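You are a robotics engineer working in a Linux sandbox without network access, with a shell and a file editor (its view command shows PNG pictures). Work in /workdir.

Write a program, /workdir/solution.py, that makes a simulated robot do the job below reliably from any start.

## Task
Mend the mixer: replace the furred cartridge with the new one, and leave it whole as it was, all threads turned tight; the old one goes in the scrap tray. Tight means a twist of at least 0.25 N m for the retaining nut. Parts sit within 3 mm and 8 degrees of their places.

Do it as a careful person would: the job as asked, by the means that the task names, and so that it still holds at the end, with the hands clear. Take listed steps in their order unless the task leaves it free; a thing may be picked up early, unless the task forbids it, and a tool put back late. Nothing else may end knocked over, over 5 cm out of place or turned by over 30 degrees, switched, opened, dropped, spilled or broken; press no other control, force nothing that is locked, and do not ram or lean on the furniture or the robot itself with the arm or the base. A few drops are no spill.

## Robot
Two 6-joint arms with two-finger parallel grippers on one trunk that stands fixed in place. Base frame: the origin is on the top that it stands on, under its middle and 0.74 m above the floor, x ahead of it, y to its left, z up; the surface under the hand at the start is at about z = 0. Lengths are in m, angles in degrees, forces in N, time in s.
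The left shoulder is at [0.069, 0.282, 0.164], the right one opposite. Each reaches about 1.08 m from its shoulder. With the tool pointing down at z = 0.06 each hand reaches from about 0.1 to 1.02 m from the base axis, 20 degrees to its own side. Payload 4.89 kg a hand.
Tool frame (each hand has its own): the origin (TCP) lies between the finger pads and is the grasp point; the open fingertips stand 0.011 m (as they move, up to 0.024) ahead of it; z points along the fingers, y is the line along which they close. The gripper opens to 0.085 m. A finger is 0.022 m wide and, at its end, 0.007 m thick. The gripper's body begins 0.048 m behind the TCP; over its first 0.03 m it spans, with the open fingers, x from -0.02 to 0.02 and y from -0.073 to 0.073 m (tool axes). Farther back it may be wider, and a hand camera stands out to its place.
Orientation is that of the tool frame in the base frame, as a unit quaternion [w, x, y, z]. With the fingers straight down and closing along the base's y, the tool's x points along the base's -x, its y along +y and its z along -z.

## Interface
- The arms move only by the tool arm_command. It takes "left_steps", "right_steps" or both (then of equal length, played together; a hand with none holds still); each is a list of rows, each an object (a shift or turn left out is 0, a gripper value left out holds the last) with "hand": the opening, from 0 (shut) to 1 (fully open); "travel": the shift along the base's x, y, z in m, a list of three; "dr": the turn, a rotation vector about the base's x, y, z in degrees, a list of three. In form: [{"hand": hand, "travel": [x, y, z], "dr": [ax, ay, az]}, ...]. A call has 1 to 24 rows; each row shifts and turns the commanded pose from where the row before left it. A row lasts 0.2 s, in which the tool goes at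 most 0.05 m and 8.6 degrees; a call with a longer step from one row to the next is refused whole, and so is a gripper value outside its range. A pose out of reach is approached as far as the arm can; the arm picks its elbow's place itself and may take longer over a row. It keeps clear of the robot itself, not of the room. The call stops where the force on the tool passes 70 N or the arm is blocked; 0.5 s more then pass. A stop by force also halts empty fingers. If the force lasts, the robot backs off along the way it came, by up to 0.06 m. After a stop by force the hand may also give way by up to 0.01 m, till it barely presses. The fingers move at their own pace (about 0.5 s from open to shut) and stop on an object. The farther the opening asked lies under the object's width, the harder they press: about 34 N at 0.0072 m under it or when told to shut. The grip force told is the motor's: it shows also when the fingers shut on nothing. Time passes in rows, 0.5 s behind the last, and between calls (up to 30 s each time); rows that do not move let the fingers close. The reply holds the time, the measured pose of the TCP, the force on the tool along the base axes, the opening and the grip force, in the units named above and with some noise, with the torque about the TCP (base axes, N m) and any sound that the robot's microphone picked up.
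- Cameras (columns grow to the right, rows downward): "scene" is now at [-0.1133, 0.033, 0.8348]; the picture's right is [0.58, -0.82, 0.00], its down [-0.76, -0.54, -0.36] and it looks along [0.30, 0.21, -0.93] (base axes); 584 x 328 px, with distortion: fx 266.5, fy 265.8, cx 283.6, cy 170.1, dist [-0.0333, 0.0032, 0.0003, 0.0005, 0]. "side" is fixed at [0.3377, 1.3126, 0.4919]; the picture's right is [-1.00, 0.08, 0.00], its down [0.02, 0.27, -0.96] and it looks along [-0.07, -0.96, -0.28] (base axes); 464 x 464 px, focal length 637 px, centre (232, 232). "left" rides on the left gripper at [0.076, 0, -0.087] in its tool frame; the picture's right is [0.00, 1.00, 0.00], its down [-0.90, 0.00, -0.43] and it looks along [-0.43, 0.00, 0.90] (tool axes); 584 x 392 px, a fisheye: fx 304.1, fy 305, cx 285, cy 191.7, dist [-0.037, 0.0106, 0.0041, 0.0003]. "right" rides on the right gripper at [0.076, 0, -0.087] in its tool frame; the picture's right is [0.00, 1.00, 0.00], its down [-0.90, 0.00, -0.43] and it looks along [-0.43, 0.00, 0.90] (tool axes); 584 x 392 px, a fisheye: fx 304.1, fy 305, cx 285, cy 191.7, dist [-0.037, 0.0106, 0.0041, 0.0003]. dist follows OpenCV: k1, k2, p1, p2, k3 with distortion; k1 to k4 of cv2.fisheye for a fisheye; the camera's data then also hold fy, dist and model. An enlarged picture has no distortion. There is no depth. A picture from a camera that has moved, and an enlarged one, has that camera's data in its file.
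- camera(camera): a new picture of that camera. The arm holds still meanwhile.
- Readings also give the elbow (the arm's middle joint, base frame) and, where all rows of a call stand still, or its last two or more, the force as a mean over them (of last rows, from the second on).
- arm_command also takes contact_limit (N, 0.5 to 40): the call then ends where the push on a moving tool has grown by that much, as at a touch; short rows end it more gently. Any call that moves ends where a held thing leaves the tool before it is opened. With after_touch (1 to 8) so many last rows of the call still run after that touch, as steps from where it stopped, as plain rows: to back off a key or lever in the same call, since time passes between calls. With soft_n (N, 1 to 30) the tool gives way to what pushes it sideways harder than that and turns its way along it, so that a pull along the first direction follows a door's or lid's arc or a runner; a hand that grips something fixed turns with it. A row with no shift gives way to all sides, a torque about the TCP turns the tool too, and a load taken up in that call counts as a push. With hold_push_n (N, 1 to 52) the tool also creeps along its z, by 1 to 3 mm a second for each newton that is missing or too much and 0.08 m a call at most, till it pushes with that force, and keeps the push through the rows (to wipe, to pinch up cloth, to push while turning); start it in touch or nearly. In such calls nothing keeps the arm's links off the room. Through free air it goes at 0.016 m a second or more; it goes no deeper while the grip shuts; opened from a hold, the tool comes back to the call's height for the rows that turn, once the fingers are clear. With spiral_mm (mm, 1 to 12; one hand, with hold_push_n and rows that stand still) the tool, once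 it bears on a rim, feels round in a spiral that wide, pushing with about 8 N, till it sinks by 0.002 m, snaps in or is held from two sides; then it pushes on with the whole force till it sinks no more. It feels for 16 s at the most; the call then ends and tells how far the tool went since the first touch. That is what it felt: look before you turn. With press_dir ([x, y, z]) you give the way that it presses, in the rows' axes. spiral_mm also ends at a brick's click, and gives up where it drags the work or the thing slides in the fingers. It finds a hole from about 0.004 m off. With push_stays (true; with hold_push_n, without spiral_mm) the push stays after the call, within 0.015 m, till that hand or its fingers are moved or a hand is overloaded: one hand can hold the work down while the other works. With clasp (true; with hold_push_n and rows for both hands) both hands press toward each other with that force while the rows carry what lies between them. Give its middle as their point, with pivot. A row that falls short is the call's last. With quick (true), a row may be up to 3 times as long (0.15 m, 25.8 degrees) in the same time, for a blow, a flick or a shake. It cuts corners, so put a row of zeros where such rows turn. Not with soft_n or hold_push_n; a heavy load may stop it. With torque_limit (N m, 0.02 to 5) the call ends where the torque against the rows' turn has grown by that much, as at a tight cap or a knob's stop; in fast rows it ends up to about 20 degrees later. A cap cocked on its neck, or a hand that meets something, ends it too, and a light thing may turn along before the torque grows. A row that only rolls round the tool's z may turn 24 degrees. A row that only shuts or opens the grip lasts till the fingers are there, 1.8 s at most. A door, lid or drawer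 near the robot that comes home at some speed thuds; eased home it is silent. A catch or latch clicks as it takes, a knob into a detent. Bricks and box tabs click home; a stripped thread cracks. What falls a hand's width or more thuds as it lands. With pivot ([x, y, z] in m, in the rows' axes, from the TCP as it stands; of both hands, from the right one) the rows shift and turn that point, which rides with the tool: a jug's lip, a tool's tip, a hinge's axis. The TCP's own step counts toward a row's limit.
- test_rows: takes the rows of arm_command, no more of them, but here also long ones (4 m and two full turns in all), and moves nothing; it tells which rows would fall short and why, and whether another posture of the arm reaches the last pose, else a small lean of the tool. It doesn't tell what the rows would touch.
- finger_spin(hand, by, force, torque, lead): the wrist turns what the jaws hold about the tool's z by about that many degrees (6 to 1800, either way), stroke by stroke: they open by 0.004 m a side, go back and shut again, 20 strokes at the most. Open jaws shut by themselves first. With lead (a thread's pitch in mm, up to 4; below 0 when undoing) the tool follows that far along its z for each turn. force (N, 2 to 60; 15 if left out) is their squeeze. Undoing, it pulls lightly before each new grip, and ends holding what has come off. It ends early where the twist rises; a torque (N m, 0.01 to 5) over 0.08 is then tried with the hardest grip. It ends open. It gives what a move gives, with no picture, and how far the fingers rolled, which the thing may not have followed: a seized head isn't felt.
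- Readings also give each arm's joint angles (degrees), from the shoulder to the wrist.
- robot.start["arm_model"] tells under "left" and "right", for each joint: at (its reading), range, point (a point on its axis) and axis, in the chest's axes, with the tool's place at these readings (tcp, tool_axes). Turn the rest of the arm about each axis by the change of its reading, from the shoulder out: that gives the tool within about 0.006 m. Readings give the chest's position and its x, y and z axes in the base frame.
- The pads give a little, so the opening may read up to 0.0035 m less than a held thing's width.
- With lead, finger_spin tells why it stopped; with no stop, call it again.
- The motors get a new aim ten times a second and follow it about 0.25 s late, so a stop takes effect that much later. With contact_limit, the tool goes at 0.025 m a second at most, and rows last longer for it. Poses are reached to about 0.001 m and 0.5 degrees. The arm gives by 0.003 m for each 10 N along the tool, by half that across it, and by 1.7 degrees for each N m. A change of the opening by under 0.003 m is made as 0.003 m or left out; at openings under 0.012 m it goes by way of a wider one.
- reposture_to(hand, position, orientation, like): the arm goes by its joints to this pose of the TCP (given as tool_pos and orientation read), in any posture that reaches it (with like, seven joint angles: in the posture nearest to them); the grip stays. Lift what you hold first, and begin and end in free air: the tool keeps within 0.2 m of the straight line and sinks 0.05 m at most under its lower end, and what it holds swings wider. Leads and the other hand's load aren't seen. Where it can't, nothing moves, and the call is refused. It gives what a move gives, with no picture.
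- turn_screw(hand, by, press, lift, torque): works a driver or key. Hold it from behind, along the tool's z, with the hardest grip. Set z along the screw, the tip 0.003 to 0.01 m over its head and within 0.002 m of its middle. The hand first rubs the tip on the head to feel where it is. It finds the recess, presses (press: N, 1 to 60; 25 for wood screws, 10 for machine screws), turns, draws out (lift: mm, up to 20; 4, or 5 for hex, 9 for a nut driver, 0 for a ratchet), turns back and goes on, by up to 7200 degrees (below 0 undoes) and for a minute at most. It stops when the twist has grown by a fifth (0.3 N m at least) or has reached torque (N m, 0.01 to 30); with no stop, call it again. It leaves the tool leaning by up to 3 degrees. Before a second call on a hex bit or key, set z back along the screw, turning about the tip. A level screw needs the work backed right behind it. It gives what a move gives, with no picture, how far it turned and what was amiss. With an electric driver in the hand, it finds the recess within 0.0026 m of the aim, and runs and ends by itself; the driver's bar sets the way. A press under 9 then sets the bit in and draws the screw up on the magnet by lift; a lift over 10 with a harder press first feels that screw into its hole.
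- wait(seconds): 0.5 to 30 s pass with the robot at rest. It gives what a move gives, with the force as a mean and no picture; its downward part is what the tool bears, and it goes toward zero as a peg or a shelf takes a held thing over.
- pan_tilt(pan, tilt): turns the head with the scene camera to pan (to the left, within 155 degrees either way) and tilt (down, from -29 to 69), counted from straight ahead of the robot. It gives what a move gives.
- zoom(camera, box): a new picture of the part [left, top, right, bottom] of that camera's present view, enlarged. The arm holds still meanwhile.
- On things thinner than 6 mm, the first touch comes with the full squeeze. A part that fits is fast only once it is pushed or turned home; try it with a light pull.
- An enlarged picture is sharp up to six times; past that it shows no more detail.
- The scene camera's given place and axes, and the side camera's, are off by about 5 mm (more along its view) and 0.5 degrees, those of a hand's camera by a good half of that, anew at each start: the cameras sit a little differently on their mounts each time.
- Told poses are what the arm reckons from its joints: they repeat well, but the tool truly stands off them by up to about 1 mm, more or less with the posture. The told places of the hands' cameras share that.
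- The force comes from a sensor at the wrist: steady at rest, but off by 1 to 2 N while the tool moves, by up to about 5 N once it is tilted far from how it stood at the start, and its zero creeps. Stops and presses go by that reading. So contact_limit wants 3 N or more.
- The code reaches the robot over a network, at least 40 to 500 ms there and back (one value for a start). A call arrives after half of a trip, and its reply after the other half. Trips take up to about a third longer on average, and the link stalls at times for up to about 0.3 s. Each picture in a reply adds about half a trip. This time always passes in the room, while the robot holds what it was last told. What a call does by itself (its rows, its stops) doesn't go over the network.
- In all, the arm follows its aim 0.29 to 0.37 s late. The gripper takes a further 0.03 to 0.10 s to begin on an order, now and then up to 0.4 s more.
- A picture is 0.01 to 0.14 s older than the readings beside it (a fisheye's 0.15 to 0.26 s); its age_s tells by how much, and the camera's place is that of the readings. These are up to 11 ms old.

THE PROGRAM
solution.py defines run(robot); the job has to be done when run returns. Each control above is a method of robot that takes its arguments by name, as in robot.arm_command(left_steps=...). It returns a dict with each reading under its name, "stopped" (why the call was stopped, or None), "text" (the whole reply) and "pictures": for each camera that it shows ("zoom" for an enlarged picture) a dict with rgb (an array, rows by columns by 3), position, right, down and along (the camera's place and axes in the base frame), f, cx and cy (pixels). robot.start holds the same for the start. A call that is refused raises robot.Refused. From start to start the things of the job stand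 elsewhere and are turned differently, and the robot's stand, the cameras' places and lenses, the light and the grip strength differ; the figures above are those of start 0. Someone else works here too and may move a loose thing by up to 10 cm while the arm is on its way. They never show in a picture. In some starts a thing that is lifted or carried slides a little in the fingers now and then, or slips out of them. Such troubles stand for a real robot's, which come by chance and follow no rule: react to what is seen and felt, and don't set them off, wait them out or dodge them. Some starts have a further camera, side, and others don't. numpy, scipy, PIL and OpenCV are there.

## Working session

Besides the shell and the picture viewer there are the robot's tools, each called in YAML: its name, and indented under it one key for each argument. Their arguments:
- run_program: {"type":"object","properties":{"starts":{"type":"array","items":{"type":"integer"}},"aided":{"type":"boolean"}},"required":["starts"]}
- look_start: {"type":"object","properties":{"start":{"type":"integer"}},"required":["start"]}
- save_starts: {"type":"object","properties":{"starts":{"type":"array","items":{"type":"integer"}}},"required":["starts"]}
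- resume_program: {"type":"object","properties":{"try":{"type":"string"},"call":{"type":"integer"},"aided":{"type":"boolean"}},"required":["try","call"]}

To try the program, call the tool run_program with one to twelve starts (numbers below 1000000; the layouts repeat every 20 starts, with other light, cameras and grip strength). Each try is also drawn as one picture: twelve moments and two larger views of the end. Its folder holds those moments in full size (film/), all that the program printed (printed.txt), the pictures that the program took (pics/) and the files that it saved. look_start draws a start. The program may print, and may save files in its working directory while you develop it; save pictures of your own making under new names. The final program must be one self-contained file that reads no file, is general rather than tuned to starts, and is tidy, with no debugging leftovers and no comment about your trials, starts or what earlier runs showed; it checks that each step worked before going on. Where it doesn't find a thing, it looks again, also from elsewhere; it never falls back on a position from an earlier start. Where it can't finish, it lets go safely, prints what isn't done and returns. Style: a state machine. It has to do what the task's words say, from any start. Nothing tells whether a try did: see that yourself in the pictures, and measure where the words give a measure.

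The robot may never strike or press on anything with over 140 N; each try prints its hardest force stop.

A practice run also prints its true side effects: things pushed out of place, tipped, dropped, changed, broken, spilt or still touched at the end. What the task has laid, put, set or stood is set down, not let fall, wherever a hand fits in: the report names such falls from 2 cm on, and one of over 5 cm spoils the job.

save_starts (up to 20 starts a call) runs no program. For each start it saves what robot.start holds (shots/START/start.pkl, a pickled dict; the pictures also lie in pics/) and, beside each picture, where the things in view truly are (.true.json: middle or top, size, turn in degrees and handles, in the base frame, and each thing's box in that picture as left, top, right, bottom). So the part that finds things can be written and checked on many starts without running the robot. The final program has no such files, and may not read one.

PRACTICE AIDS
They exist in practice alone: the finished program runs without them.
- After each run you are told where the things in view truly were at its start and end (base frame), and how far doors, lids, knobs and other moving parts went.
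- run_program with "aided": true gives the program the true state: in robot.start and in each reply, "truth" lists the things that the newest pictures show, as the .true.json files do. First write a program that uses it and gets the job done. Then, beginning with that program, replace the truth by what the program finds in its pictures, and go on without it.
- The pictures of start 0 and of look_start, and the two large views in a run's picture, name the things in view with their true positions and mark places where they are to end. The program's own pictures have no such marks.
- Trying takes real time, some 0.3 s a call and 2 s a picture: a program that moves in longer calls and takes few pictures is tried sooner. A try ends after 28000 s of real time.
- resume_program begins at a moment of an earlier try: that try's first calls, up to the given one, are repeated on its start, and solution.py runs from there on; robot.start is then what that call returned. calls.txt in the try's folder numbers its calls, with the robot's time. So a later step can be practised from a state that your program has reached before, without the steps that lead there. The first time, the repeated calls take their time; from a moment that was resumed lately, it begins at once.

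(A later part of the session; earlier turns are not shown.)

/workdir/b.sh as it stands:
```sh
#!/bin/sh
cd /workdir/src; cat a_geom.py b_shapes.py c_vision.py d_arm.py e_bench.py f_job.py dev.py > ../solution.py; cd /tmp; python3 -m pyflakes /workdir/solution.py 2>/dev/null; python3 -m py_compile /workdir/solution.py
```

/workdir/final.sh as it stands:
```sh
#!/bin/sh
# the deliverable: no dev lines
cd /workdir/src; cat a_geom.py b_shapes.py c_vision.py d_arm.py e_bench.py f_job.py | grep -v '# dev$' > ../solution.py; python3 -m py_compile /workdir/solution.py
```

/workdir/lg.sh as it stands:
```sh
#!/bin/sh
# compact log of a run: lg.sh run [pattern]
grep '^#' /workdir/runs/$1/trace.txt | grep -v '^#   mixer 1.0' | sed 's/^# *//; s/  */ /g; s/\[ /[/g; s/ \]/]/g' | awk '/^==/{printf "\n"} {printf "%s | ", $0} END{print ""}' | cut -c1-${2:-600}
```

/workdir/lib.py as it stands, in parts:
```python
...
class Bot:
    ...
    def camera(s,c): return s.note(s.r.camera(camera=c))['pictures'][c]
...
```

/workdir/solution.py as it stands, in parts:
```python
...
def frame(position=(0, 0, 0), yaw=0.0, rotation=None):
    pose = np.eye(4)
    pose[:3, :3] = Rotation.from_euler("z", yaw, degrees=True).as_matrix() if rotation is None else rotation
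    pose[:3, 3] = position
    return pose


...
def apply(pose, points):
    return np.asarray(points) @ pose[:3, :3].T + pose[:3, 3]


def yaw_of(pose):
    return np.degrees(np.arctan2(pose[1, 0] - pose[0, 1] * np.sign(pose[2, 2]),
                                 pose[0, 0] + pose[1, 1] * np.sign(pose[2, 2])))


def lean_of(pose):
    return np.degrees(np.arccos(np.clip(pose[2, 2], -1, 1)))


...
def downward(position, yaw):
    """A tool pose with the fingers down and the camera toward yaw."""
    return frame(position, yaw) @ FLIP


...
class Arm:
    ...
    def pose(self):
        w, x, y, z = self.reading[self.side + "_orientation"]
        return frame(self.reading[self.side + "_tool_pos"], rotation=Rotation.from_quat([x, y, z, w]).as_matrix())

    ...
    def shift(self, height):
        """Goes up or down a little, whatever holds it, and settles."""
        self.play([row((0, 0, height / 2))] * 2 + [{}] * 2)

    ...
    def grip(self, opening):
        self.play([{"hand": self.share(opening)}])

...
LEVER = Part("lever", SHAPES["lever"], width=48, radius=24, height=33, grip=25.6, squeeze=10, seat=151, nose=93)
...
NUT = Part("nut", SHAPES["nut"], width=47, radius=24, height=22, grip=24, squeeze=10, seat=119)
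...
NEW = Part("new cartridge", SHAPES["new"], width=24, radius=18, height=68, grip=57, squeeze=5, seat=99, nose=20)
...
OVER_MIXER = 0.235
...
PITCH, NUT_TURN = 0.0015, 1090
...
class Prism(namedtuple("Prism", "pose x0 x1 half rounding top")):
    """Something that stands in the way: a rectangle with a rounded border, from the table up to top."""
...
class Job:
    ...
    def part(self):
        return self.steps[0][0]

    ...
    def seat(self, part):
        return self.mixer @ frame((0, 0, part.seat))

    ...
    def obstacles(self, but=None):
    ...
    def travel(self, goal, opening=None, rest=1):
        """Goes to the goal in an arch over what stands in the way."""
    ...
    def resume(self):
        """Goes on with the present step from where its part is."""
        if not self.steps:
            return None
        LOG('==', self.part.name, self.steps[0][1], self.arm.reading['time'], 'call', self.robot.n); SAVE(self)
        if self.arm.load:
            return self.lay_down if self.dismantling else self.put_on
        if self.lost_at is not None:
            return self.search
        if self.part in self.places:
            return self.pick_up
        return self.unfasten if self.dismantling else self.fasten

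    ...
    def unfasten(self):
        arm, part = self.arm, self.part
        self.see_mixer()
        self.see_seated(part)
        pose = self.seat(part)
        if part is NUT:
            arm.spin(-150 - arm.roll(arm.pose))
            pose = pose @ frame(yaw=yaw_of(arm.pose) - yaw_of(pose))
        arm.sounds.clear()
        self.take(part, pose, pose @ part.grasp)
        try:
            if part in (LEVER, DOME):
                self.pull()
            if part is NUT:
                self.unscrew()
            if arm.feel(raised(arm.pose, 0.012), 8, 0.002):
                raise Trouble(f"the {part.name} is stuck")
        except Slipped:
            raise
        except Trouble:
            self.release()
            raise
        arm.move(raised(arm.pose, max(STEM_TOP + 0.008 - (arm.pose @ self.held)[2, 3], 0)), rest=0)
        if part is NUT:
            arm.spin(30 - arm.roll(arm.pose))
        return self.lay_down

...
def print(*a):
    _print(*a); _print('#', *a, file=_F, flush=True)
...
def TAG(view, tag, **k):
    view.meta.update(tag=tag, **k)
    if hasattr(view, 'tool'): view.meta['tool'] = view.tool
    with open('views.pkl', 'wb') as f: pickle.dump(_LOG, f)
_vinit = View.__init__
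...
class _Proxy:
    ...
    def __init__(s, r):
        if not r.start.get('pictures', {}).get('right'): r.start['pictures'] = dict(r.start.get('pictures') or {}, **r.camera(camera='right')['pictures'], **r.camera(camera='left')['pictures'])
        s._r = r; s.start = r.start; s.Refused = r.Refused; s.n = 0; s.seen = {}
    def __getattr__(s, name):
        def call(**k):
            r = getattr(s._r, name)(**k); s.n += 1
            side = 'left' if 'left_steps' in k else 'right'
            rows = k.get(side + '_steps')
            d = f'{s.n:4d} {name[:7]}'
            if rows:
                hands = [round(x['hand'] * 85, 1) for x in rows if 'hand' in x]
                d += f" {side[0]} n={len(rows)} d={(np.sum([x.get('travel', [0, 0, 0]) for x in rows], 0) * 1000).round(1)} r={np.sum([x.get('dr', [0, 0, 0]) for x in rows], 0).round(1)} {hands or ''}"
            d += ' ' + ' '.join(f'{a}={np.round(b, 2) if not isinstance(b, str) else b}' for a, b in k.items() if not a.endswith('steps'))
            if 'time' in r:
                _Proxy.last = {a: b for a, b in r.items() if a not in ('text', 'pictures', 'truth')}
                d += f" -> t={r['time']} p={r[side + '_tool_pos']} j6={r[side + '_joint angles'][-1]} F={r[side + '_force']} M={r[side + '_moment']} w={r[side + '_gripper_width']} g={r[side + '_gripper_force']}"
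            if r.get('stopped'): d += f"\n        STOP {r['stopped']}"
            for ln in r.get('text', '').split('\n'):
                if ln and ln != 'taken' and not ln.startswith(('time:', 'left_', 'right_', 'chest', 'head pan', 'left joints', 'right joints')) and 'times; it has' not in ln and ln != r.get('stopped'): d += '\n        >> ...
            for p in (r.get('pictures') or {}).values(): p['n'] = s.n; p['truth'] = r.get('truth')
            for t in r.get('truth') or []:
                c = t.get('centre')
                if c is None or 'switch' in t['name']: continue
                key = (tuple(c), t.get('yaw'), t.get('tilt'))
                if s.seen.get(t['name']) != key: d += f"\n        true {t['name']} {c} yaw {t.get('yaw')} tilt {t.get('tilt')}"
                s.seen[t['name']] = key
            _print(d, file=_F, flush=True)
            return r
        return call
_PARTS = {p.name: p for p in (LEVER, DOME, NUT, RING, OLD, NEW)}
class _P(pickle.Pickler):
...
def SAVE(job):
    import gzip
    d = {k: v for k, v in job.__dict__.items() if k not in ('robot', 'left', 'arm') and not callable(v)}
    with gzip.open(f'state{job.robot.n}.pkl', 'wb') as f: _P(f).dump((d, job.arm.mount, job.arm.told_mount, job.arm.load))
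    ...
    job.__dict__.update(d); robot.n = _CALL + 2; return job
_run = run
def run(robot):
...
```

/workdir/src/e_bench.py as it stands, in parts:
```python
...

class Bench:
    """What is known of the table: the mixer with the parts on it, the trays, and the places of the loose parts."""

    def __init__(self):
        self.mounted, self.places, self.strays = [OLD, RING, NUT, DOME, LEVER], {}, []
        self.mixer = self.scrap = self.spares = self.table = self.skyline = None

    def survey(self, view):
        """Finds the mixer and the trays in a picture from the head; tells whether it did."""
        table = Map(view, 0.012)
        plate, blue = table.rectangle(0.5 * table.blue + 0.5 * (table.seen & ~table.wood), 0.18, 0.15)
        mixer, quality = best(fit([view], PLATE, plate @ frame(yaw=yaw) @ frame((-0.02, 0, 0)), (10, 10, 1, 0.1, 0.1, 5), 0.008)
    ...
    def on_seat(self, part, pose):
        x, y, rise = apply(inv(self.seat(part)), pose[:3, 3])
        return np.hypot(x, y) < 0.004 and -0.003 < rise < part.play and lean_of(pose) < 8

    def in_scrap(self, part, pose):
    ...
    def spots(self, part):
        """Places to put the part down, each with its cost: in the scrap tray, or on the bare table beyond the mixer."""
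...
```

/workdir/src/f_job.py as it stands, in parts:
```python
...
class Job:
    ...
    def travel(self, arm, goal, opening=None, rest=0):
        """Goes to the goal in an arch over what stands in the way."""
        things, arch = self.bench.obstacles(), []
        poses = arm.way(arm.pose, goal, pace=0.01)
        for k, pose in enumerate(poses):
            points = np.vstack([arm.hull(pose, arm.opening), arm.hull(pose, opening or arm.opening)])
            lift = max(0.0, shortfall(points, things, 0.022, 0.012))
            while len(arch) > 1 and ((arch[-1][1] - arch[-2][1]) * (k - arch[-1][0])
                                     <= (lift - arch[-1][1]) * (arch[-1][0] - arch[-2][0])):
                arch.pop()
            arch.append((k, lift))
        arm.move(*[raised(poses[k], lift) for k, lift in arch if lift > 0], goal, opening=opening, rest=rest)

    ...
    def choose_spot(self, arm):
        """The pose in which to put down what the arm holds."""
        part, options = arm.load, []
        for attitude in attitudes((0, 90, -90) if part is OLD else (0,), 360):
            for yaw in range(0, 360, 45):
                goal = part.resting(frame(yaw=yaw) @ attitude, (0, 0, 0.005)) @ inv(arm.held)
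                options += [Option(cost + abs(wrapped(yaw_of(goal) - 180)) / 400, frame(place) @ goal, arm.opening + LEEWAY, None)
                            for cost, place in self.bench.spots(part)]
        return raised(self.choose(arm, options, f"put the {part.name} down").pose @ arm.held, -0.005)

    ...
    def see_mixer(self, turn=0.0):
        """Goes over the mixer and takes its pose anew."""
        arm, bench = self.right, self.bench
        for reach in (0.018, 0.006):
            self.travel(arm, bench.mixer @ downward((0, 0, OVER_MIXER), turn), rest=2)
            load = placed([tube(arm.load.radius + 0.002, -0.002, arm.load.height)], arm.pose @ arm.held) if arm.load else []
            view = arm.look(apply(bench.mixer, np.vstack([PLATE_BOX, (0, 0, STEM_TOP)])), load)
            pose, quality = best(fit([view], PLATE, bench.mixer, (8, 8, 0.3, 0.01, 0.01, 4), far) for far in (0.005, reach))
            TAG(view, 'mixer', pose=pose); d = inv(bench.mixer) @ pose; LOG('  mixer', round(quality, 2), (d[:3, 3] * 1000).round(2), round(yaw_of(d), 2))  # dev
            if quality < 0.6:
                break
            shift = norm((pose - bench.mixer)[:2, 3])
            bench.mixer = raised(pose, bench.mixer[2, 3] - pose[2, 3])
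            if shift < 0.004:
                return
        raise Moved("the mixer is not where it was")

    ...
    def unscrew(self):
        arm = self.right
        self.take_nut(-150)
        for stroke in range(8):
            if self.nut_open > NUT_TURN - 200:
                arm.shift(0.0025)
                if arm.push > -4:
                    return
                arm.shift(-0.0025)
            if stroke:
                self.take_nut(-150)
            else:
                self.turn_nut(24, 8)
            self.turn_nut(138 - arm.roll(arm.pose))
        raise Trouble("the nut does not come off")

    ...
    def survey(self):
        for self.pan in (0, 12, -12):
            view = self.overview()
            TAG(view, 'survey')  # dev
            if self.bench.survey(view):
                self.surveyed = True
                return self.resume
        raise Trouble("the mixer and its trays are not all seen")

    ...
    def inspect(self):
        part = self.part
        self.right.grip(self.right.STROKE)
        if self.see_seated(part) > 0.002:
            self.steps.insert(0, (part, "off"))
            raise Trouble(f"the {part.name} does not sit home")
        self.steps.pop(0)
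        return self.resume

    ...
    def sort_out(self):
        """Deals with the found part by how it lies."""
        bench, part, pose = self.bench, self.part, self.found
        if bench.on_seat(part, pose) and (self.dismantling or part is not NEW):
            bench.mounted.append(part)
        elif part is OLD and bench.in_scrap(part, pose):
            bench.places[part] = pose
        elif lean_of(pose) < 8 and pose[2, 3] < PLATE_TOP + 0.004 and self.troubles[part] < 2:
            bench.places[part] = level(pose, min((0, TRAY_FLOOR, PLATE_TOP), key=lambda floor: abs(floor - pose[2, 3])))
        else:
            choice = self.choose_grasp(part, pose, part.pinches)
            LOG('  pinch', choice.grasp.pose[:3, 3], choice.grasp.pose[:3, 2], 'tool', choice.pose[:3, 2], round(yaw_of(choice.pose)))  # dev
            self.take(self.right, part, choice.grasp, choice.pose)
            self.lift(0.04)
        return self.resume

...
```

```bash
cd /workdir && cat > dev/sub.py <<'E'
A,B,C,D,E,F,V=[f'/workdir/src/{x}.py' for x in ('a_geom','b_shapes','c_vision','d_arm','e_bench','f_job','dev')]
def sub(f,a,b):
    s=open(f).read(); assert s.count(a)==1,(f,a,s.count(a)); open(f,'w').write(s.replace(a,b))
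E
cd dev && python3 - <<'EOF'
from sub import *
sub(F,"things, arch = self.bench.obstacles(), []","things, arch = [CLUTTER, *self.bench.obstacles()], []")
sub(E,"\n\n\nclass Bench:","\nCLUTTER = Prism(frame(), 0, 0, 0, 2, 0.05)      # whatever may lie on the table unseen\n\n\nclass Bench:")
sub(F,"self.travel(arm, bench.mixer @ downward((0, 0, OVER_MIXER), turn), rest=2)","self.travel(arm, bench.mixer @ downward((0, 0, OVER_MIXER), turn), None if arm.load else arm.STROKE, rest=2)")
sub(F,"        self.right.grip(self.right.STROKE)\n","")
sub(F,"part, options = arm.load, []","part, spots, options = arm.load, self.bench.spots(arm.load), []")
sub(F,"for cost, place in self.bench.spots(part)]","for cost, place in spots]")
sub(F," and (self.dismantling or part is not NEW):",":")
sub(E,"""        x, y, rise = apply(inv(self.seat(part)), pose[:3, 3])
        return np.hypot(x, y) < 0.004 and -0.003 < rise < part.play and lean_of(pose) < 8
""","""        \"\"\"Whether the part is surely where it belongs; a seated new cartridge hides its lug.\"\"\"
        off = inv(self.seat(part)) @ pose
        return (norm(off[:2, 3]) < 0.004 and -0.003 < off[2, 3] < part.play and lean_of(off) < 8
                and part is not NEW and (part is not LEVER or abs(yaw_of(off)) < 10))
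""")
sub(F,"""                if part is NUT:
                    self.nut_open = NUT_TURN
""","")
sub(F,"""                if arm.push > -4:
                    return
                arm.shift(-0.0025)""","""                if arm.push > -4:
                    self.nut_open = NUT_TURN
                    return
                arm.shift(-0.0025)""")
sub(F,"""        for self.pan in (0, 12, -12):
""","""        for pan in (0, 12, -12):
            self.pan = pan
""")
sub(F,"; SAVE(self)","")
s=open(V).read()
i=s.index("_PARTS = "); j=s.index("_run = run")
s=s[:i]+s[j:]
s=s.replace("    if hasattr(view, 'tool'): view.meta['tool'] = view.tool\n","")
s=s.replace("        if not r.start.get('pictures', {}).get('right'): r.start['pictures'] = dict(r.start.get('pictures') or {}, **r.camera(camera='right')['pictures'], **r.camera(camera='left')['pictures'])\n","")
s=s.replace("r = getattr(s._r, name)(**k); s.n += 1","r = globals()['INJECT'](s._r, k) if name == 'arm_command' and 'INJECT' in globals() else getattr(s._r, name)(**k); s.n += 1")
open(V,'w').write(s)
EOF
cd .. && ./b.sh
cat > dev/names.py <<'E'
# poor man's pyflakes
import ast,sys,builtins
t=ast.parse(open('/workdir/solution.py').read())
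st={n.id for n in ast.walk(t) if isinstance(n,ast.Name) and isinstance(n.ctx,ast.Store)}|{n.name for n in ast.walk(t) if isinstance(n,(ast.FunctionDef,ast.ClassDef))}|{n.arg for n in ast.walk(t) if isinstance(n,ast.arg)}|{(a.asname or a.name) for n in ast.walk(t) if isinstance(n,(ast.Import,ast.ImportFrom)) for a in n.names}|{n.name for n in ast.walk(t) if isinstance(n,ast.ExceptHandler)}
ld={n.id for n in ast.walk(t) if isinstance(n,ast.Name) and isinstance(n.ctx,ast.Load)}
at={n.attr for n in ast.walk(t) if isinstance(n,ast.Attribute) and isinstance(n.ctx,ast.Load)}
ats={n.attr for n in ast.walk(t) if isinstance(n,ast.Attribute) and isinstance(n.ctx,ast.Store)}
print('undefined',ld-st-set(dir(builtins)));print('unused',{x for x in (st|ats)-ld-at if x and not x.startswith('_')})
E
python3 dev/names.py
```

```text
undefined set()
unused set()
```

run_program:
  starts: [1]
  aided: true

```text
start 1: the program ran to its end; ended at 453 s after 270 calls; force stops 0; side effects: none; picture: runs/028_start1/film.png
truly, at the start (base frame, m): guest room mixer middle [0.233, 0.008, 0.064], turned -94.0 degrees; new cartridge middle [0.205, 0.232, 0.038], turned -98.0 degrees; dome cover middle [0.257, 0.007, 0.131], turned -94.0 degrees; tap lever middle [0.223, 0.009, 0.167], turned -94.0 degrees; scrap top [0.25, -0.311, 0.004], turned -85.0 degrees; plant bay light switch middle [0.41, -0.555, 0.344], turned to 18.0 degrees (shut 0.0, open 18.0); mixer leaflet middle [0.497, 0.277, 0.133], turned -90.0 degrees; scrap tray middle [0.25, -0.311, 0.015], turned -85.0 degrees
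truly, at the end (base frame, m): guest room mixer middle [0.233, 0.007, 0.064], turned -94.0 degrees; new cartridge middle [0.256, 0.006, 0.133], turned -94.0 degrees; dome cover middle [0.257, 0.005, 0.131], turned -94.0 degrees; tap lever middle [0.223, 0.008, 0.167], turned -94.0 degrees; furred cartridge middle [0.247, -0.311, 0.038], turned -136.0 degrees; scrap top [0.25, -0.311, 0.004], turned -85.0 degrees; plant bay light switch middle [0.41, -0.555, 0.344], turned to 18.0 degrees (shut 0.0, open 18.0); scrap tray middle [0.25, -0.311, 0.015], turned -85.0 degrees; tape carton middle [0.21, -0.46, 0.021], turned -79.0 degrees; shampoo miniature middle [-0.05, -0.36, 0.009], turned -91.0 degrees
truly, parts that move: plant bay light switch turns from 0 (shut) to 18 (open) degrees: 18 at the start, 18 to 18 on the way, 18 at the end
The mixer is mended.
```

```bash
cd /workdir && ./lg.sh 028_start1 700
```

```text
== lever off 0.0 call 0 | 
== lever off 0.0 call 4 | survey [0.75 0.94 0.96 0.86] [0.2583 0.0065] 176 | 
== lever off 14.4 call 8 | cal 0.93 [0.4 2.3 -8.6] [-0.44 0.21 0.08] [0.2566 0.0066 -0.] 176.4 | 
== lever off 29.5 call 17 | seated 0.94 [-0.08 -0.1 -0.] [-0.4 0.3 0.7] | pull -9.3 0.0 [] | pull -12.7 0.0 [] | pull -16.1 0.0 [] | pull -19.1 0.0 [] | pull -3.3 8.7 ['heard: pop'] | held 0.94 [-0.17 -0.03 0.12] [-0. 0.1 0.2] | laid [0.458 -0.092 0.] [0.2 0.1 0.2] 180 | 
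== lever off 60.8 call 37 | 
== dome off 60.8 call 37 | seated 0.97 [0.14 -0. 0.05] [0. -0.4 0.] | pull -6.1 0.0 ['heard: pop'] | pull -12.9 0.0 ['heard: pop'] | pull -16.2 0.0 ['heard: pop'] | pull -0.4 5.9 ['heard: pop'] | held 0.91 [-0.42 -0.05 5.16] [-0. 0.4 0.] | laid [0.296 -0.14 0.] [0.6 0.5 0.5] 180 | 
== dome off 92.8 call 56 | 
== nut off 92.8 call 56 | seated 0.93 [0.24 0.13 0.34] [0.4 -0.1 0.] | held 0.92 [-0.61 0.24 -0.06] [0.7 -0. -0.] | laid [0.328 0.148 0.] [-0. 0.4 0.3] -180 | 
== nut off 162.6 call 91 | 
== ring off 162.6 call 91 | seated 0.89 [0.02 0.01 0.22] [-0.1 -0.1 0.] | held 0.92 [0.36 0. 1.05] [0.3 -0.7 -0.] | laid [0.552 -0.044 0.] [-0.3 0. 0.4] -180 | 
== ring off 187.1 call 106 | 
== old cartridge off 187.1 call 106 | seated 0.95 [-0.1 -0.15 0.4] [-0.1 0.1 0.6] | scrap 0.98 [0.248 -0.312] [0.256 -0.312] | unreachable [0.248 -0.312 0.066] 180 | held 0.88 [-0.45 0.05 -0.17] [0.1 0.5 -0.] | laid [0.248 -0.312 0.004] [0.5 -0. 0.4] 135 | 
== old cartridge off 216.3 call 124 | 
== new cartridge on 216.3 call 124 | loose 0.81 [185. 254. 4.] -179.4 | lug 0.96 [185.4 254. 4.] -179.0 | held 0.81 [0.45 -0.45 -0.49] [-0.6 -0.2 -0.1] | seat [0.7 0.1 0.4] 0.9 | seated 0.98 [-0.42 -0.02 0.75] [-0. 0. 0.3] | 
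== ring on 246.9 call 145 | loose 1.0 [552. -44. -0.] -180.0 | held 0.93 [0.23 -0.02 -0.27] [0.3 -0.8 0.] | seat [-0.2 0.6 0.4] 0.4 | seated 0.93 [0.24 -0.31 0.36] [0. -0.2 -0.] | 
== nut on 275.5 call 163 | loose 0.9 [328.1 148.3 -0.] -180.0 | held 0.93 [-0.14 0.04 -0.5] [0.2 -0.3 -0.] | seat [-0. 0.1 4.6] 0.4 | seated 0.9 [-0.1 0.04 4.52] [0.2 0. 0.] | screwed 802 False 0.02 0.9 | screwed 514 False -0.04 1.2 | screwed 226 False -0.02 0.3 | screwed 4 True -0.39 0.1 | tight 0.46 | seated 0.88 [-0.04 0.05 -0.22] [0. 0.1 0.] | 
== dome on 361.4 call 210 | loose 0.87 [296.5 -139.9 -0.] -180.0 | held 0.96 [0.09 0.02 0.01] [0.1 0.1 -0.] | seat [0.2 0.4 1.5] 0.5 | seated 0.96 [-0.33 -0.06 1.19] [-0. -0. 0.] | touch 1.1 1.1 | pressed ['heard: snap'] 20.8 0.2 | seated 0.9 [-0.15 -0. 0.23] [0. -0. 0.] | 
== lever on 403.4 call 237 | loose 0.78 [458.1 -92.2 -0.] -179.8 | mixer 0.78 [0.06 0.14 -0.09] -0.0 | held 0.94 [0.42 -0.09 -0.23] [-0.3 0.4 0.] | seat [0.1 -0.1 1.6] 0.3 | seated 0.96 [-0.31 0.05 1.62] [-0.4 0.3 0.5] | touch 1.5 0.8 | pressed ['heard: snap'] 35.6 0.2 | seated 0.93 [-0.07 -0.18 0.58] [-0.4 0.4 0.5] | 
== old cartridge end 445.9 call 266 | scrap 0.9 [0.248 -0.312] [0.248 -0.312] | finish 0.81 [248.1 -311.8 4.5] | The mixer is mended. | end 452.4 | 
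```

View /workdir/runs/028_start1/film.png

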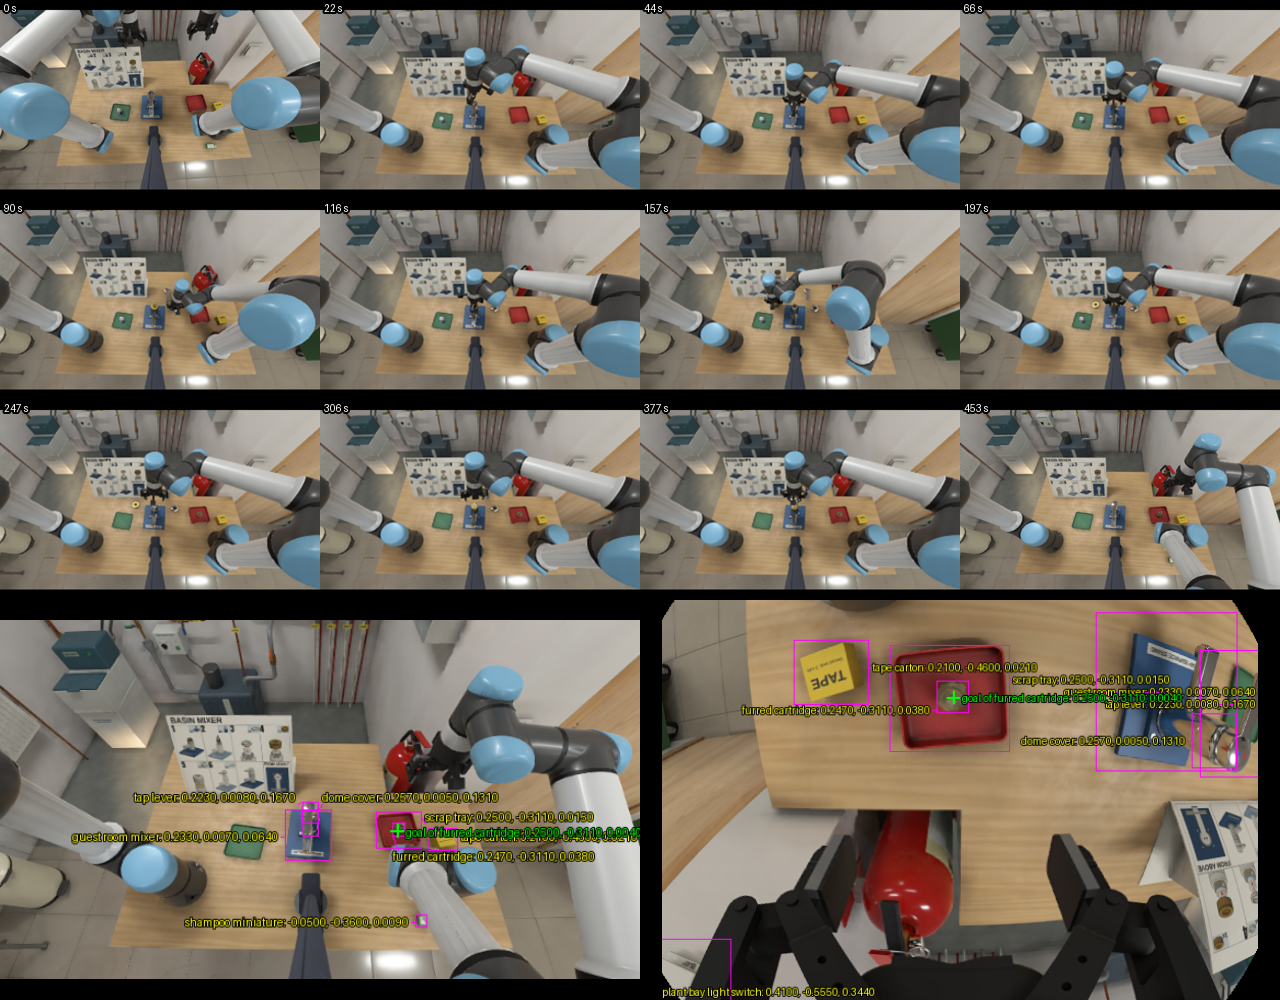

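run_program:
  starts: [8,13,14,15,17,18]
  aided: true

```text
start 8: the program ran to its end; ended at 372 s after 246 calls; force stops 0; side effects: none; picture: runs/029_start8/film.png
truly, at the start (base frame, m): guest room mixer middle [0.194, 0.119, 0.064], turned -63.0 degrees; new cartridge middle [0.269, 0.339, 0.038], turned -75.0 degrees; dome cover middle [0.215, 0.13, 0.131], turned -63.0 degrees; tap lever middle [0.185, 0.115, 0.167], turned -63.0 degrees; scrap top [0.251, -0.149, 0.004], turned -90.0 degrees; mixer leaflet middle [0.53, 0.336, 0.133], turned -92.0 degrees
truly, at the end (base frame, m): guest room mixer middle [0.194, 0.119, 0.064], turned -63.0 degrees; new cartridge middle [0.214, 0.129, 0.133], turned -63.0 degrees; thrust ring middle [0.454, -0.024, 0.004], turned -75.0 degrees; retaining nut middle [0.312, 0.228, 0.011], turned 168.0 degrees; dome cover middle [0.264, -0.012, 0.016], turned -90.0 degrees; tap lever middle [0.392, 0.02, 0.016], turned -90.0 degrees; furred cartridge middle [0.25, -0.152, 0.038], turned -93.0 degrees; scrap top [0.251, -0.149, 0.004], turned -90.0 degrees; spares tray middle [0.27, 0.339, 0.006], turned -75.0 degrees; scrap tray middle [0.251, -0.149, 0.015], turned -90.0 degrees; mixer leaflet middle [0.53, 0.336, 0.133], turned -92.0 degrees
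truly, parts that move: plant bay light switch turns from 0 (shut) to 18 (open) degrees: 18 at the start, 18 to 18 on the way, 18 at the end
Trouble: the fingers have missed the ring
Trouble: the fingers have missed the ring
Trouble: the fingers have missed the ring
Trouble: the ring has slipped from the fingers
Trouble: the fingers have missed the ring
Trouble: the fingers have missed the ring
Not done: put the ring on, put the nut on, put the dome on, put the lever on

start 13: the program ran to its end; ended at 475 s after 270 calls; force stops 0; side effects: none; picture: runs/029_start13/film.png
truly, at the start (base frame, m): guest room mixer middle [0.212, 0.081, 0.064], turned -71.0 degrees; new cartridge middle [0.313, 0.37, 0.038], turned -117.0 degrees; dome cover middle [0.235, 0.089, 0.131], turned -71.0 degrees; tap lever middle [0.203, 0.078, 0.167], turned -71.0 degrees; scrap top [0.306, -0.173, 0.004], turned -91.0 degrees; mixer leaflet middle [0.527, 0.449, 0.133], turned -94.0 degrees; plant bay light switch middle [0.46, -0.455, 0.344], turned to 18.0 degrees (shut 0.0, open 18.0); scrap tray middle [0.306, -0.173, 0.015], turned -91.0 degrees; spares tray middle [0.314, 0.37, 0.006], turned -117.0 degrees
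truly, at the end (base frame, m): guest room mixer middle [0.212, 0.081, 0.064], turned -72.0 degrees; new cartridge middle [0.234, 0.088, 0.133], turned -72.0 degrees; dome cover middle [0.234, 0.088, 0.131], turned -72.0 degrees; tap lever middle [0.202, 0.078, 0.167], turned -72.0 degrees; furred cartridge middle [0.302, -0.172, 0.038], turned -91.0 degrees; scrap top [0.306, -0.173, 0.004], turned -91.0 degrees; scrap tray middle [0.306, -0.173, 0.015], turned -91.0 degrees; plant bay light switch middle [0.46, -0.455, 0.344], turned to 18.0 degrees (shut 0.0, open 18.0); tape carton middle [0.26, -0.36, 0.021], turned -79.0 degrees
truly, parts that move: plant bay light switch turns from 0 (shut) to 18 (open) degrees: 18 at the start, 18 to 18 on the way, 18 at the end; teal welcome box lid turns from 90 (shut) to 0 (open) degrees: -0 at the start, -0 to -0 on the way, -0 at the end; teal welcome box back wall turns from 90 (shut) to 0 (open) degrees: -0 at the start, -0 to -0 on the way, -0 at the end; teal welcome box front wall turns from 90 (shut) to 0 (open) degrees: -0 at the start, -0 to -0 on the way, -0 at the end; teal welcome box wall top turns from 90 (shut) to 0 (open) degrees: 0 at the start, 0 to 0 on the way, 0 at the end; teal welcome box inner wall turns from 90 (shut) to 0 (open) degrees: 0 at the start, 0 to 0 on the way, 0 at the end; teal welcome box lid flap turns from 90 (shut) to 0 (open) degrees: -0 at the start, -0 to -0 on the way, -0 at the end; teal welcome box left side turns from 90 (shut) to 0 (open) degrees: 0 at the start, 0 to 0 on the way, 0 at the end
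The mixer is mended.

start 14: the program ran to its end; ended at 422 s after 299 calls; force stops 0; side effects: none; picture: runs/029_start14/film.png
truly, at the start (base frame, m): guest room mixer middle [0.243, 0.064, 0.064], turned -73.0 degrees; new cartridge middle [0.27, 0.292, 0.038], turned -104.0 degrees; dome cover middle [0.266, 0.071, 0.131], turned -73.0 degrees; tap lever middle [0.233, 0.061, 0.167], turned -73.0 degrees; scrap top [0.347, -0.141, 0.004], turned -111.0 degrees; plant bay light switch middle [0.46, -0.455, 0.344], turned to 18.0 degrees (shut 0.0, open 18.0); mixer leaflet middle [0.52, 0.464, 0.133], turned -92.0 degrees; spares tray middle [0.271, 0.292, 0.006], turned -104.0 degrees; scrap tray middle [0.347, -0.141, 0.015], turned -111.0 degrees
truly, at the end (base frame, m): guest room mixer middle [0.243, 0.063, 0.064], turned -74.0 degrees; new cartridge middle [0.265, 0.07, 0.133], turned -74.0 degrees; dome cover middle [0.266, 0.07, 0.131], turned -73.0 degrees; tap lever middle [0.233, 0.06, 0.167], turned -73.0 degrees; furred cartridge middle [0.346, -0.139, 0.038], turned -90.0 degrees; scrap top [0.347, -0.141, 0.004], turned -111.0 degrees; scrap tray middle [0.347, -0.141, 0.015], turned -111.0 degrees; plant bay light switch middle [0.46, -0.455, 0.344], turned to 18.0 degrees (shut 0.0, open 18.0); tape carton middle [0.26, -0.36, 0.021], turned -79.0 degrees
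truly, parts that move: plant bay light switch turns from 0 (shut) to 18 (open) degrees: 18 at the start, 18 to 18 on the way, 18 at the end; teal welcome box back wall turns from 90 (shut) to 0 (open) degrees: -0 at the start, -0 to -0 on the way, -0 at the end; teal welcome box lid turns from 90 (shut) to 0 (open) degrees: -0 at the start, -0 to -0 on the way, -0 at the end; teal welcome box front wall turns from 90 (shut) to 0 (open) degrees: -0 at the start, -0 to -0 on the way, -0 at the end; teal welcome box inner wall turns from 90 (shut) to 0 (open) degrees: 0 at the start, 0 to 0 on the way, 0 at the end; teal welcome box lid flap turns from 90 (shut) to 0 (open) degrees: -0 at the start, -0 to -0 on the way, -0 at the end; teal welcome box left side turns from 90 (shut) to 0 (open) degrees: 0 at the start, 0 to 0 on the way, 0 at the end; teal welcome box left front ear turns from 90 (shut) to 0 (open) degrees: 0 at the start, 0 to 0 on the way, 0 at the end
Trouble: the dome does not go on
The mixer is mended.

start 15: the program ran to its end; ended at 403 s after 272 calls; force stops 0; side effects: none; picture: runs/029_start15/film.png
truly, at the start (base frame, m): guest room mixer middle [0.209, -0.031, 0.064], turned -85.0 degrees; new cartridge middle [0.275, 0.291, 0.038], turned -90.0 degrees; dome cover middle [0.233, -0.029, 0.131], turned -85.0 degrees; tap lever middle [0.199, -0.032, 0.167], turned -85.0 degrees; scrap top [0.295, -0.247, 0.004], turned -63.0 degrees; plant bay light switch middle [0.41, -0.555, 0.344], turned to 18.0 degrees (shut 0.0, open 18.0); mixer leaflet middle [0.481, 0.33, 0.133], turned -87.0 degrees
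truly, at the end (base frame, m): guest room mixer middle [0.209, -0.032, 0.064], turned -86.0 degrees; new cartridge middle [0.232, -0.03, 0.133], turned -86.0 degrees; dome cover middle [0.233, -0.03, 0.131], turned -86.0 degrees; tap lever middle [0.2, -0.033, 0.167], turned -86.0 degrees; furred cartridge middle [0.296, -0.249, 0.038], turned -90.0 degrees; scrap top [0.295, -0.247, 0.004], turned -63.0 degrees; scrap tray middle [0.295, -0.247, 0.015], turned -63.0 degrees; plant bay light switch middle [0.41, -0.555, 0.344], turned to 18.0 degrees (shut 0.0, open 18.0); tape carton middle [0.21, -0.46, 0.021], turned -79.0 degrees
truly, parts that move: plant bay light switch turns from 0 (shut) to 18 (open) degrees: 18 at the start, 18 to 18 on the way, 18 at the end
The mixer is mended.

start 17: the program ran to its end; ended at 426 s after 236 calls; force stops 1, the hardest at 70 N; side effects: none; picture: runs/029_start17/film.png
truly, at the start (base frame, m): guest room mixer middle [0.21, 0.057, 0.064], turned -88.0 degrees; new cartridge middle [0.298, 0.361, 0.038], turned -106.0 degrees; dome cover middle [0.234, 0.057, 0.131], turned -88.0 degrees; tap lever middle [0.2, 0.056, 0.167], turned -88.0 degrees; scrap top [0.362, -0.216, 0.004], turned -67.0 degrees; plant bay light switch middle [0.46, -0.505, 0.344], turned to 18.0 degrees (shut 0.0, open 18.0); mixer leaflet middle [0.542, 0.403, 0.133], turned -84.0 degrees; scrap tray middle [0.362, -0.216, 0.015], turned -67.0 degrees
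truly, at the end (base frame, m): guest room mixer middle [0.21, 0.057, 0.064], turned -88.0 degrees; new cartridge middle [0.233, 0.058, 0.133], turned -85.0 degrees; thrust ring middle [0.338, 0.052, 0.004], turned -89.0 degrees; retaining nut middle [0.279, 0.213, 0.011], turned 150.0 degrees; dome cover middle [0.28, -0.092, 0.016], turned -90.0 degrees; tap lever middle [0.423, 0.005, 0.016], turned -91.0 degrees; furred cartridge middle [0.362, -0.215, 0.038], turned -90.0 degrees; scrap top [0.362, -0.216, 0.004], turned -67.0 degrees; scrap tray middle [0.362, -0.216, 0.015], turned -67.0 degrees; spares tray middle [0.3, 0.36, 0.006], turned -106.0 degrees
truly, parts that move: plant bay light switch turns from 0 (shut) to 18 (open) degrees: 18 at the start, 18 to 18 on the way, 18 at the end; teal welcome box front wall turns from 90 (shut) to 0 (open) degrees: -0 at the start, -0 to -0 on the way, -0 at the end; teal welcome box inner wall turns from 90 (shut) to 0 (open) degrees: 0 at the start, 0 to 0 on the way, 0 at the end
Trouble: the fingers have missed the ring
Trouble: the fingers have missed the ring
Trouble: the fingers have missed the ring
Trouble: the fingers have missed the ring
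Trouble: the fingers have missed the ring
Trouble: the fingers have missed the ring
Not done: put the ring on, put the nut on, put the dome on, put the lever on

start 18: the program ran to its end; ended at 89 s after 76 calls; force stops 0; side effects: none; picture: runs/029_start18/film.png
truly, at the start (base frame, m): guest room mixer middle [0.237, 0.133, 0.064], turned -105.0 degrees; new cartridge middle [0.273, 0.375, 0.038], turned -98.0 degrees; dome cover middle [0.26, 0.127, 0.131], turned -105.0 degrees; tap lever middle [0.227, 0.136, 0.167], turned -105.0 degrees; scrap top [0.295, -0.106, 0.004], turned -57.0 degrees; mixer leaflet middle [0.512, 0.373, 0.133], turned -97.0 degrees; spares tray middle [0.274, 0.374, 0.006], turned -98.0 degrees
truly, at the end (base frame, m): guest room mixer middle [0.237, 0.133, 0.064], turned -105.0 degrees; new cartridge middle [0.273, 0.375, 0.038], turned -98.0 degrees; dome cover middle [0.26, 0.127, 0.131], turned -105.0 degrees; tap lever middle [0.227, 0.136, 0.167], turned -105.0 degrees; scrap top [0.295, -0.106, 0.004], turned -57.0 degrees
Trouble: the mixer and its trays are not all seen
Trouble: the mixer and its trays are not all seen
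Trouble: the mixer and its trays are not all seen
Trouble: the mixer and its trays are not all seen
Trouble: the mixer and its trays are not all seen
Trouble: the mixer and its trays are not all seen
Not done: take the lever off, take the dome off, take the nut off, take the ring off, take the old cartridge off, put the new cartridge on, put the ring on, put the nut on, put the dome on, put the lever on
```

```bash
cd /workdir && ./lg.sh 029_start8 420 | grep -E 'ring (on|off)' | head -8; echo; grep -n -A14 '== ring on' runs/029_start8/trace.txt | grep -v true | sed -n 1,16p | cut -c1-230; echo; ./lg.sh 029_start17 300 | grep -E 'ring (on|off)' | head -5; grep -B6 -A1 'STOP.*70\|STOP.*force' runs/029_start17/trace.txt | cut -c1-260 | head -20;  ./lg.sh 029_start18 300 | sed -n 3p; ./lg.sh 029_start14 600 | grep 'dome on'
```

```text
== ring off 139.3 call 88 | seated 0.72 [-0.15 -0.12 0.31] [0.1 0. -0.] | held 0.96 [-0.98 -0.04 0.77] [0.5 -1.1 -0.] | laid [0.424 -0.092 0.] [-1. 0.6 0.8] 180 | 
== ring off 161.0 call 103 | 
== ring on 211.2 call 141 | loose 1.0 [423.1 -91.6 -0.] -180.0 | Trouble: the fingers have missed the ring | 
== ring on 221.2 call 149 | changes [[0.276, 0.328], [0.46, -0.012], [0.308, 0.356], [0.268, -0.012], [0.308, 0.148], [0.316, 0.224]] lost at [0.4228 -0.0902] | lost [0.46 -0.012] (0.002, 0.0138) 0.59 [454.3 -23.8 6.3] lean 26 yaw 152 | lost [0.268 -0.012] (0.002, 0.0138) 0.45 [258.7 -20.8 14.4] lean 43 yaw 31 | lost [0.308 0.148] (0.002, 0.0138) 0.21 [314.9 124.9 34.8] lean 56 yaw -152 | lost [0.215 0.1303] (np.floa
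== ring on 281.0 call 184 | changes [[0.276, 0.328], [0.308, 0.356], [0.468, -0.02], [0.304, 0.148], [0.264, -0.012], [0.316, 0.224]] lost at [0.2172 0.1304] | lost [0.215 0.1303] (np.float64(0.129), np.float64(0.14100000000000001), np.float64(0.154)) 0.71 [214.8 129.1 132.5] lean 23 yaw 65 | pinch [-0.0105 0. 0.0222] [0.5 0. -0.866] tool [-0.113 0.0725 -0.991] 125 | Trouble: the fingers have missed the ring | 
== ring on 302.1 call 199 | changes [[0.276, 0.328], [0.304, 0.148], [0.308, 0.356], [0.268, -0.012], [0.464, -0.012], [0.316, 0.228]] lost at [0.2171 0.1273] | lost [0.215 0.1303] (np.float64(0.129), np.float64(0.14100000000000001), np.float64(0.154)) 0.66 [214.9 129.2 133.] lean 23 yaw 92 | pinch [-0.009 0. 0.0196] [0.5 0. -0.866] tool [-0.0261 0.1193 -0.9925] 107 | Trouble: the ring has slipped from the fingers | 
== ring on 324.0 call 215 | changes [[0.276, 0.328], [0.308, 0.356], [0.268, -0.008], [0.304, 0.148], [0.464, -0.012], [0.316, 0.224]] lost at [0.2155 0.1273] | lost [0.215 0.1303] (np.float64(0.129), np.float64(0.14100000000000001), np.float64(0.154)) 0.67 [215.3 128.9 131.9] lean 22 yaw 176 | pinch [-0.0054 0. 0.0243] [0.2588 0. -0.9659] tool [0.0634 -0.1297 -0.9895] 160 | Trouble: the fingers have missed the ring 
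== ring on 346.5 call 230 | changes [[0.276, 0.328], [0.308, 0.356], [0.46, -0.012], [0.268, -0.012], [0.304, 0.148], [0.316, 0.228]] lost at [0.2137 0.132] | lost [0.215 0.1303] (np.float64(0.129), np.float64(0.14100000000000001), np.float64(0.154)) 0.69 [215.4 128.8 131.] lean 12 yaw 5 | pinch [0.0054 0. 0.0243] [-0.2588 0. -0.9659] tool [0.0939 0.0361 -0.9949] -115 | Trouble: the fingers have missed the ring | Not

269:# == ring on 211.2 call 141
270- 142 test_ro r n=5 d=[ 207.5 -222.7 -211. ] r=[  0.1  -0.1 -27.2]  
271-        >> every row is in reach
272- 143 arm_com r n=10 d=[ 207.5 -222.7 -146. ] r=[  0.1  -0.1 -27.2] [85.0]  -> t=214.7 p=[0.4229, -0.092, 0.0887] j6=26.2 F=[0.0, 0.4, 0.1] M=[-0.08, 0.01, 0.0] w=0.0853 g=0.0
273- 144 zoom camera=right box=[200.98 110.51 364.03 248.32]
274-#   loose 1.0 [423.1 -91.6  -0. ] -180.0
275- 145 test_ro r n=2 d=[  0.2   0.4 -64.2] r=[-0.2  0.2  0. ]  
276-        >> every row is in reach
277- 146 arm_com r n=2 d=[  0.2   0.4 -19.2] r=[-0.2  0.2  0. ] [49.0]  -> t=216.2 p=[0.4227, -0.0921, 0.0695] j6=26.3 F=[0.2, 0.4, -0.2] M=[-0.09, 0.0, 0.02] w=0.0491 g=0.2
279- 147 arm_com r n=10 d=[  0.4   0.5 -45. ] r=[ 0.3 -0.3 -0. ]  contact_limit=8 -> t=218.9 p=[0.4229, -0.0902, 0.0249] j6=26.4 F=[0.0, 0.3, -0.1] M=[-0.07, 0.01, 0.02] w=0.0491 g=0.0
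281- 148 arm_com r n=1 d=[0 0 0] r=[0 0 0] [28.0]  -> t=220.0 p=[0.4228, -0.0902, 0.0248] j6=26.4 F=[0.5, 0.9, 0.0] M=[-0.15, 0.08, 0.02] w=0.0283 g=0.1
282- 149 arm_com r n=1 d=[0 0 0] r=[0 0 0] [44.3]  -> t=221.2 p=[0.4228, -0.0902, 0.0248] j6=26.4 F=[0.3, 0.6, -0.1] M=[-0.1, 0.05, 0.0] w=0.0443 g=0.1
283-# Trouble: the fingers have missed the ring
284:# == ring on 221.2 call 149
285- 150 arm_com r n=10 d=[ 27.2  90.2 395.2] r=[-0.2  0.2 -0. ]   -> t=224.0 p=[0.4493, -0.0, 0.4204] j6=33.6 F=[0.2, 0.2, -0.1] M=[-0.05, 0.01, -0.01] w=0.0443 g=0.0
286- 151 pan_til pan=0 tilt=62 -> t=225.1 p=[0.4497, 0.0001, 0.4197] j6=33.6 F=[0.4, 0.0, -0.3] M=[-0.02, 0.04, -0.02] w=0.0443 g=0.2

== ring off 175.9 call 93 | seated 0.88 [-0.17 -0.08 0.08] [0. 0. 0.] | held 0.96 [1.09 -0.02 0.85] [-0. -1. 0.] | laid [0.36 0.148 0.] [-0.5 0.4 0.8] 180 | 
== ring off 202.6 call 108 | 
== ring on 262.4 call 146 | loose 0.99 [360.3 148.4 -0.] -180.0 | Trouble: the fingers have missed the ring | 
== ring on 275.3 call 154 | changes [[0.292, 0.352], [0.152, -0.016], [0.284, -0.092], [0.28, 0.212], [0.348, -0.24], [0.324, 0.38]] lost at [0.36 0.1479] | lost [0.28 0.212] (0.002, 0.0138) 0.36 [276.1 212.8 30.3] lean 34 yaw -180 | lost [0.2347 0.0571] (np.float64(0.129), np.float64(0.141000000000
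== ring on 315.8 call 175 | changes [[0.292, 0.352], [0.152, -0.016], [0.284, -0.092], [0.28, 0.212], [0.348, -0.24], [0.324, 0.38]] lost at [0.2348 0.0588] | lost [0.2347 0.0571] (np.float64(0.129), np.float64(0.14100000000000001), np.float64(0.154)) 0.77 [234.3 57.7 130.4] lean 10 yaw 92 | pinch [
        true fire extinguisher [0.599, -0.341, -0.03] yaw 180.0 tilt 0
  34 zoom camera=right box=[178.15 161.14 389.19 325.79]
#   held 0.94 [ 0.12 -0.06 -0.5 ] [-0.3 -0.   0.1]
  35 arm_com r n=6 d=[ -0.5  -0.4 -26.8] r=[-0.   0.2  0.1]  contact_limit=4 -> t=60.7 p=[0.4577, 0.0043, 0.034] j6=33.8 F=[-0.4, 0.5, -0.2] M=[-0.05, -0.07, 0.01] w=0.0481 g=53.4
        true tap lever [0.423, 0.005, 0.024] yaw -91.0 tilt 0
  36 arm_com r n=20 d=[  0.4  -0.2 -19.9] r=[-0.   0.2  0.1]  contact_limit=4 -> t=63.8 p=[0.4579, 0.0042, 0.0261] j6=33.7 F=[0.2, 1.1, 1.0] M=[-0.18, 0.01, 0.01] w=0.0481 g=53.8
        STOP stopped in row 11 (right hand): the force on the tool changed by as much as was asked; the commanded pose now lies on the row's line, as far along as the tool got
        true tap lever [0.423, 0.005, 0.017] yaw -91.0 tilt 0
--
        true shampoo miniature [0.0, -0.31, 0.009] yaw -91.0 tilt 0
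  54 zoom camera=right box=[166.38 154.81 400.86 337.08]
#   held 0.94 [ 0.27 -0.02  0.84] [ 0.1  0.5 -0. ]
  55 arm_com r n=6 d=[  0.6   0.1 -28.1] r=[0.3 0.5 0.1]  contact_limit=4 -> t=96.0 p=[0.2809, -0.0918, 0.0354] j6=36.0 F=[0.4, 0.3, 0.5] M=[-0.03, 0.06, -0.01] w=0.0519 g=56.5
        true dome cover [0.28, -0.092, 0.024] yaw -90.0 tilt 0
  56 arm_com r n=21 d=[ -0.4  -0.3 -20.2] r=[-0.2 -0.   0.1]  contact_limit=4 -> t=99.2 p=[0.2811, -0.0918, 0.0275] j6=36.0 F=[-0.1, 0.2, 1.7] M=[-0.03, -0.02, 0.0] w=0.0519 g=56.8
        STOP stopped in row 12 (right hand): the force on the tool changed by as much as was asked; the commanded pose now lies on the row's line, as far along as the tool got
        true dome cover [0.28, -0.092, 0.016] yaw -90.0 tilt 0
--
        true teal welcome box inner wall [0.171, 0.47, -0.185] yaw None tilt None
  89 zoom camera=right box=[179.39 162.48 387.98 323.59]
== lever off 0.0 call 4 | survey [0.62 0.41 0.91 0.84] [0.2637 0.1366] 165 | survey [0.62 0.46 0.91 0.86] [0.2601 0.137] 165 | survey [0.61 0.45 0.9 0.85] [0.2632 0.1376] 164 | Trouble: the mixer and its trays are not all seen | 
== dome on 304.6 call 210 | loose 0.83 [455.5 116.4 -0.] -180.0 | held 0.68 [-2.48 -0.02 0.66] [0.2 -4.7 -0.] | seat [-0.1 0.6 18.6] 0.0 | seat [0.5 0.1 17.8] 0.5 | seat [0.3 0.1 17.8] 0.5 | seat [0.4 -0.2 17.8] 0.6 | Trouble: the dome does not go on | 
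== dome on 336.6 call 231 | held 0.88 [2.57 0.01 6.67] [-0.1 5.1 -0.] | laid [0.456 0.116 -0.] [-0.3 -0.1 0.7] 180 | 
== dome on 346.9 call 238 | loose 0.83 [455.4 115.8 -0.] -180.0 | held 0.97 [0.08 -0.11 0.07] [-0.3 -0. -0.] | seat [0.2 -0.1 1.6] 0.7 | seated 0.9 [-0.23 0.14 0.83] [0.1 -0.1 0.] | touch 1.5 0.2 | pressed ['heard: snap'] 18.3 0.4 | seated 0.9 [0.08 -0.02 0.13] [0.1 -0.5 -0.] | 
```

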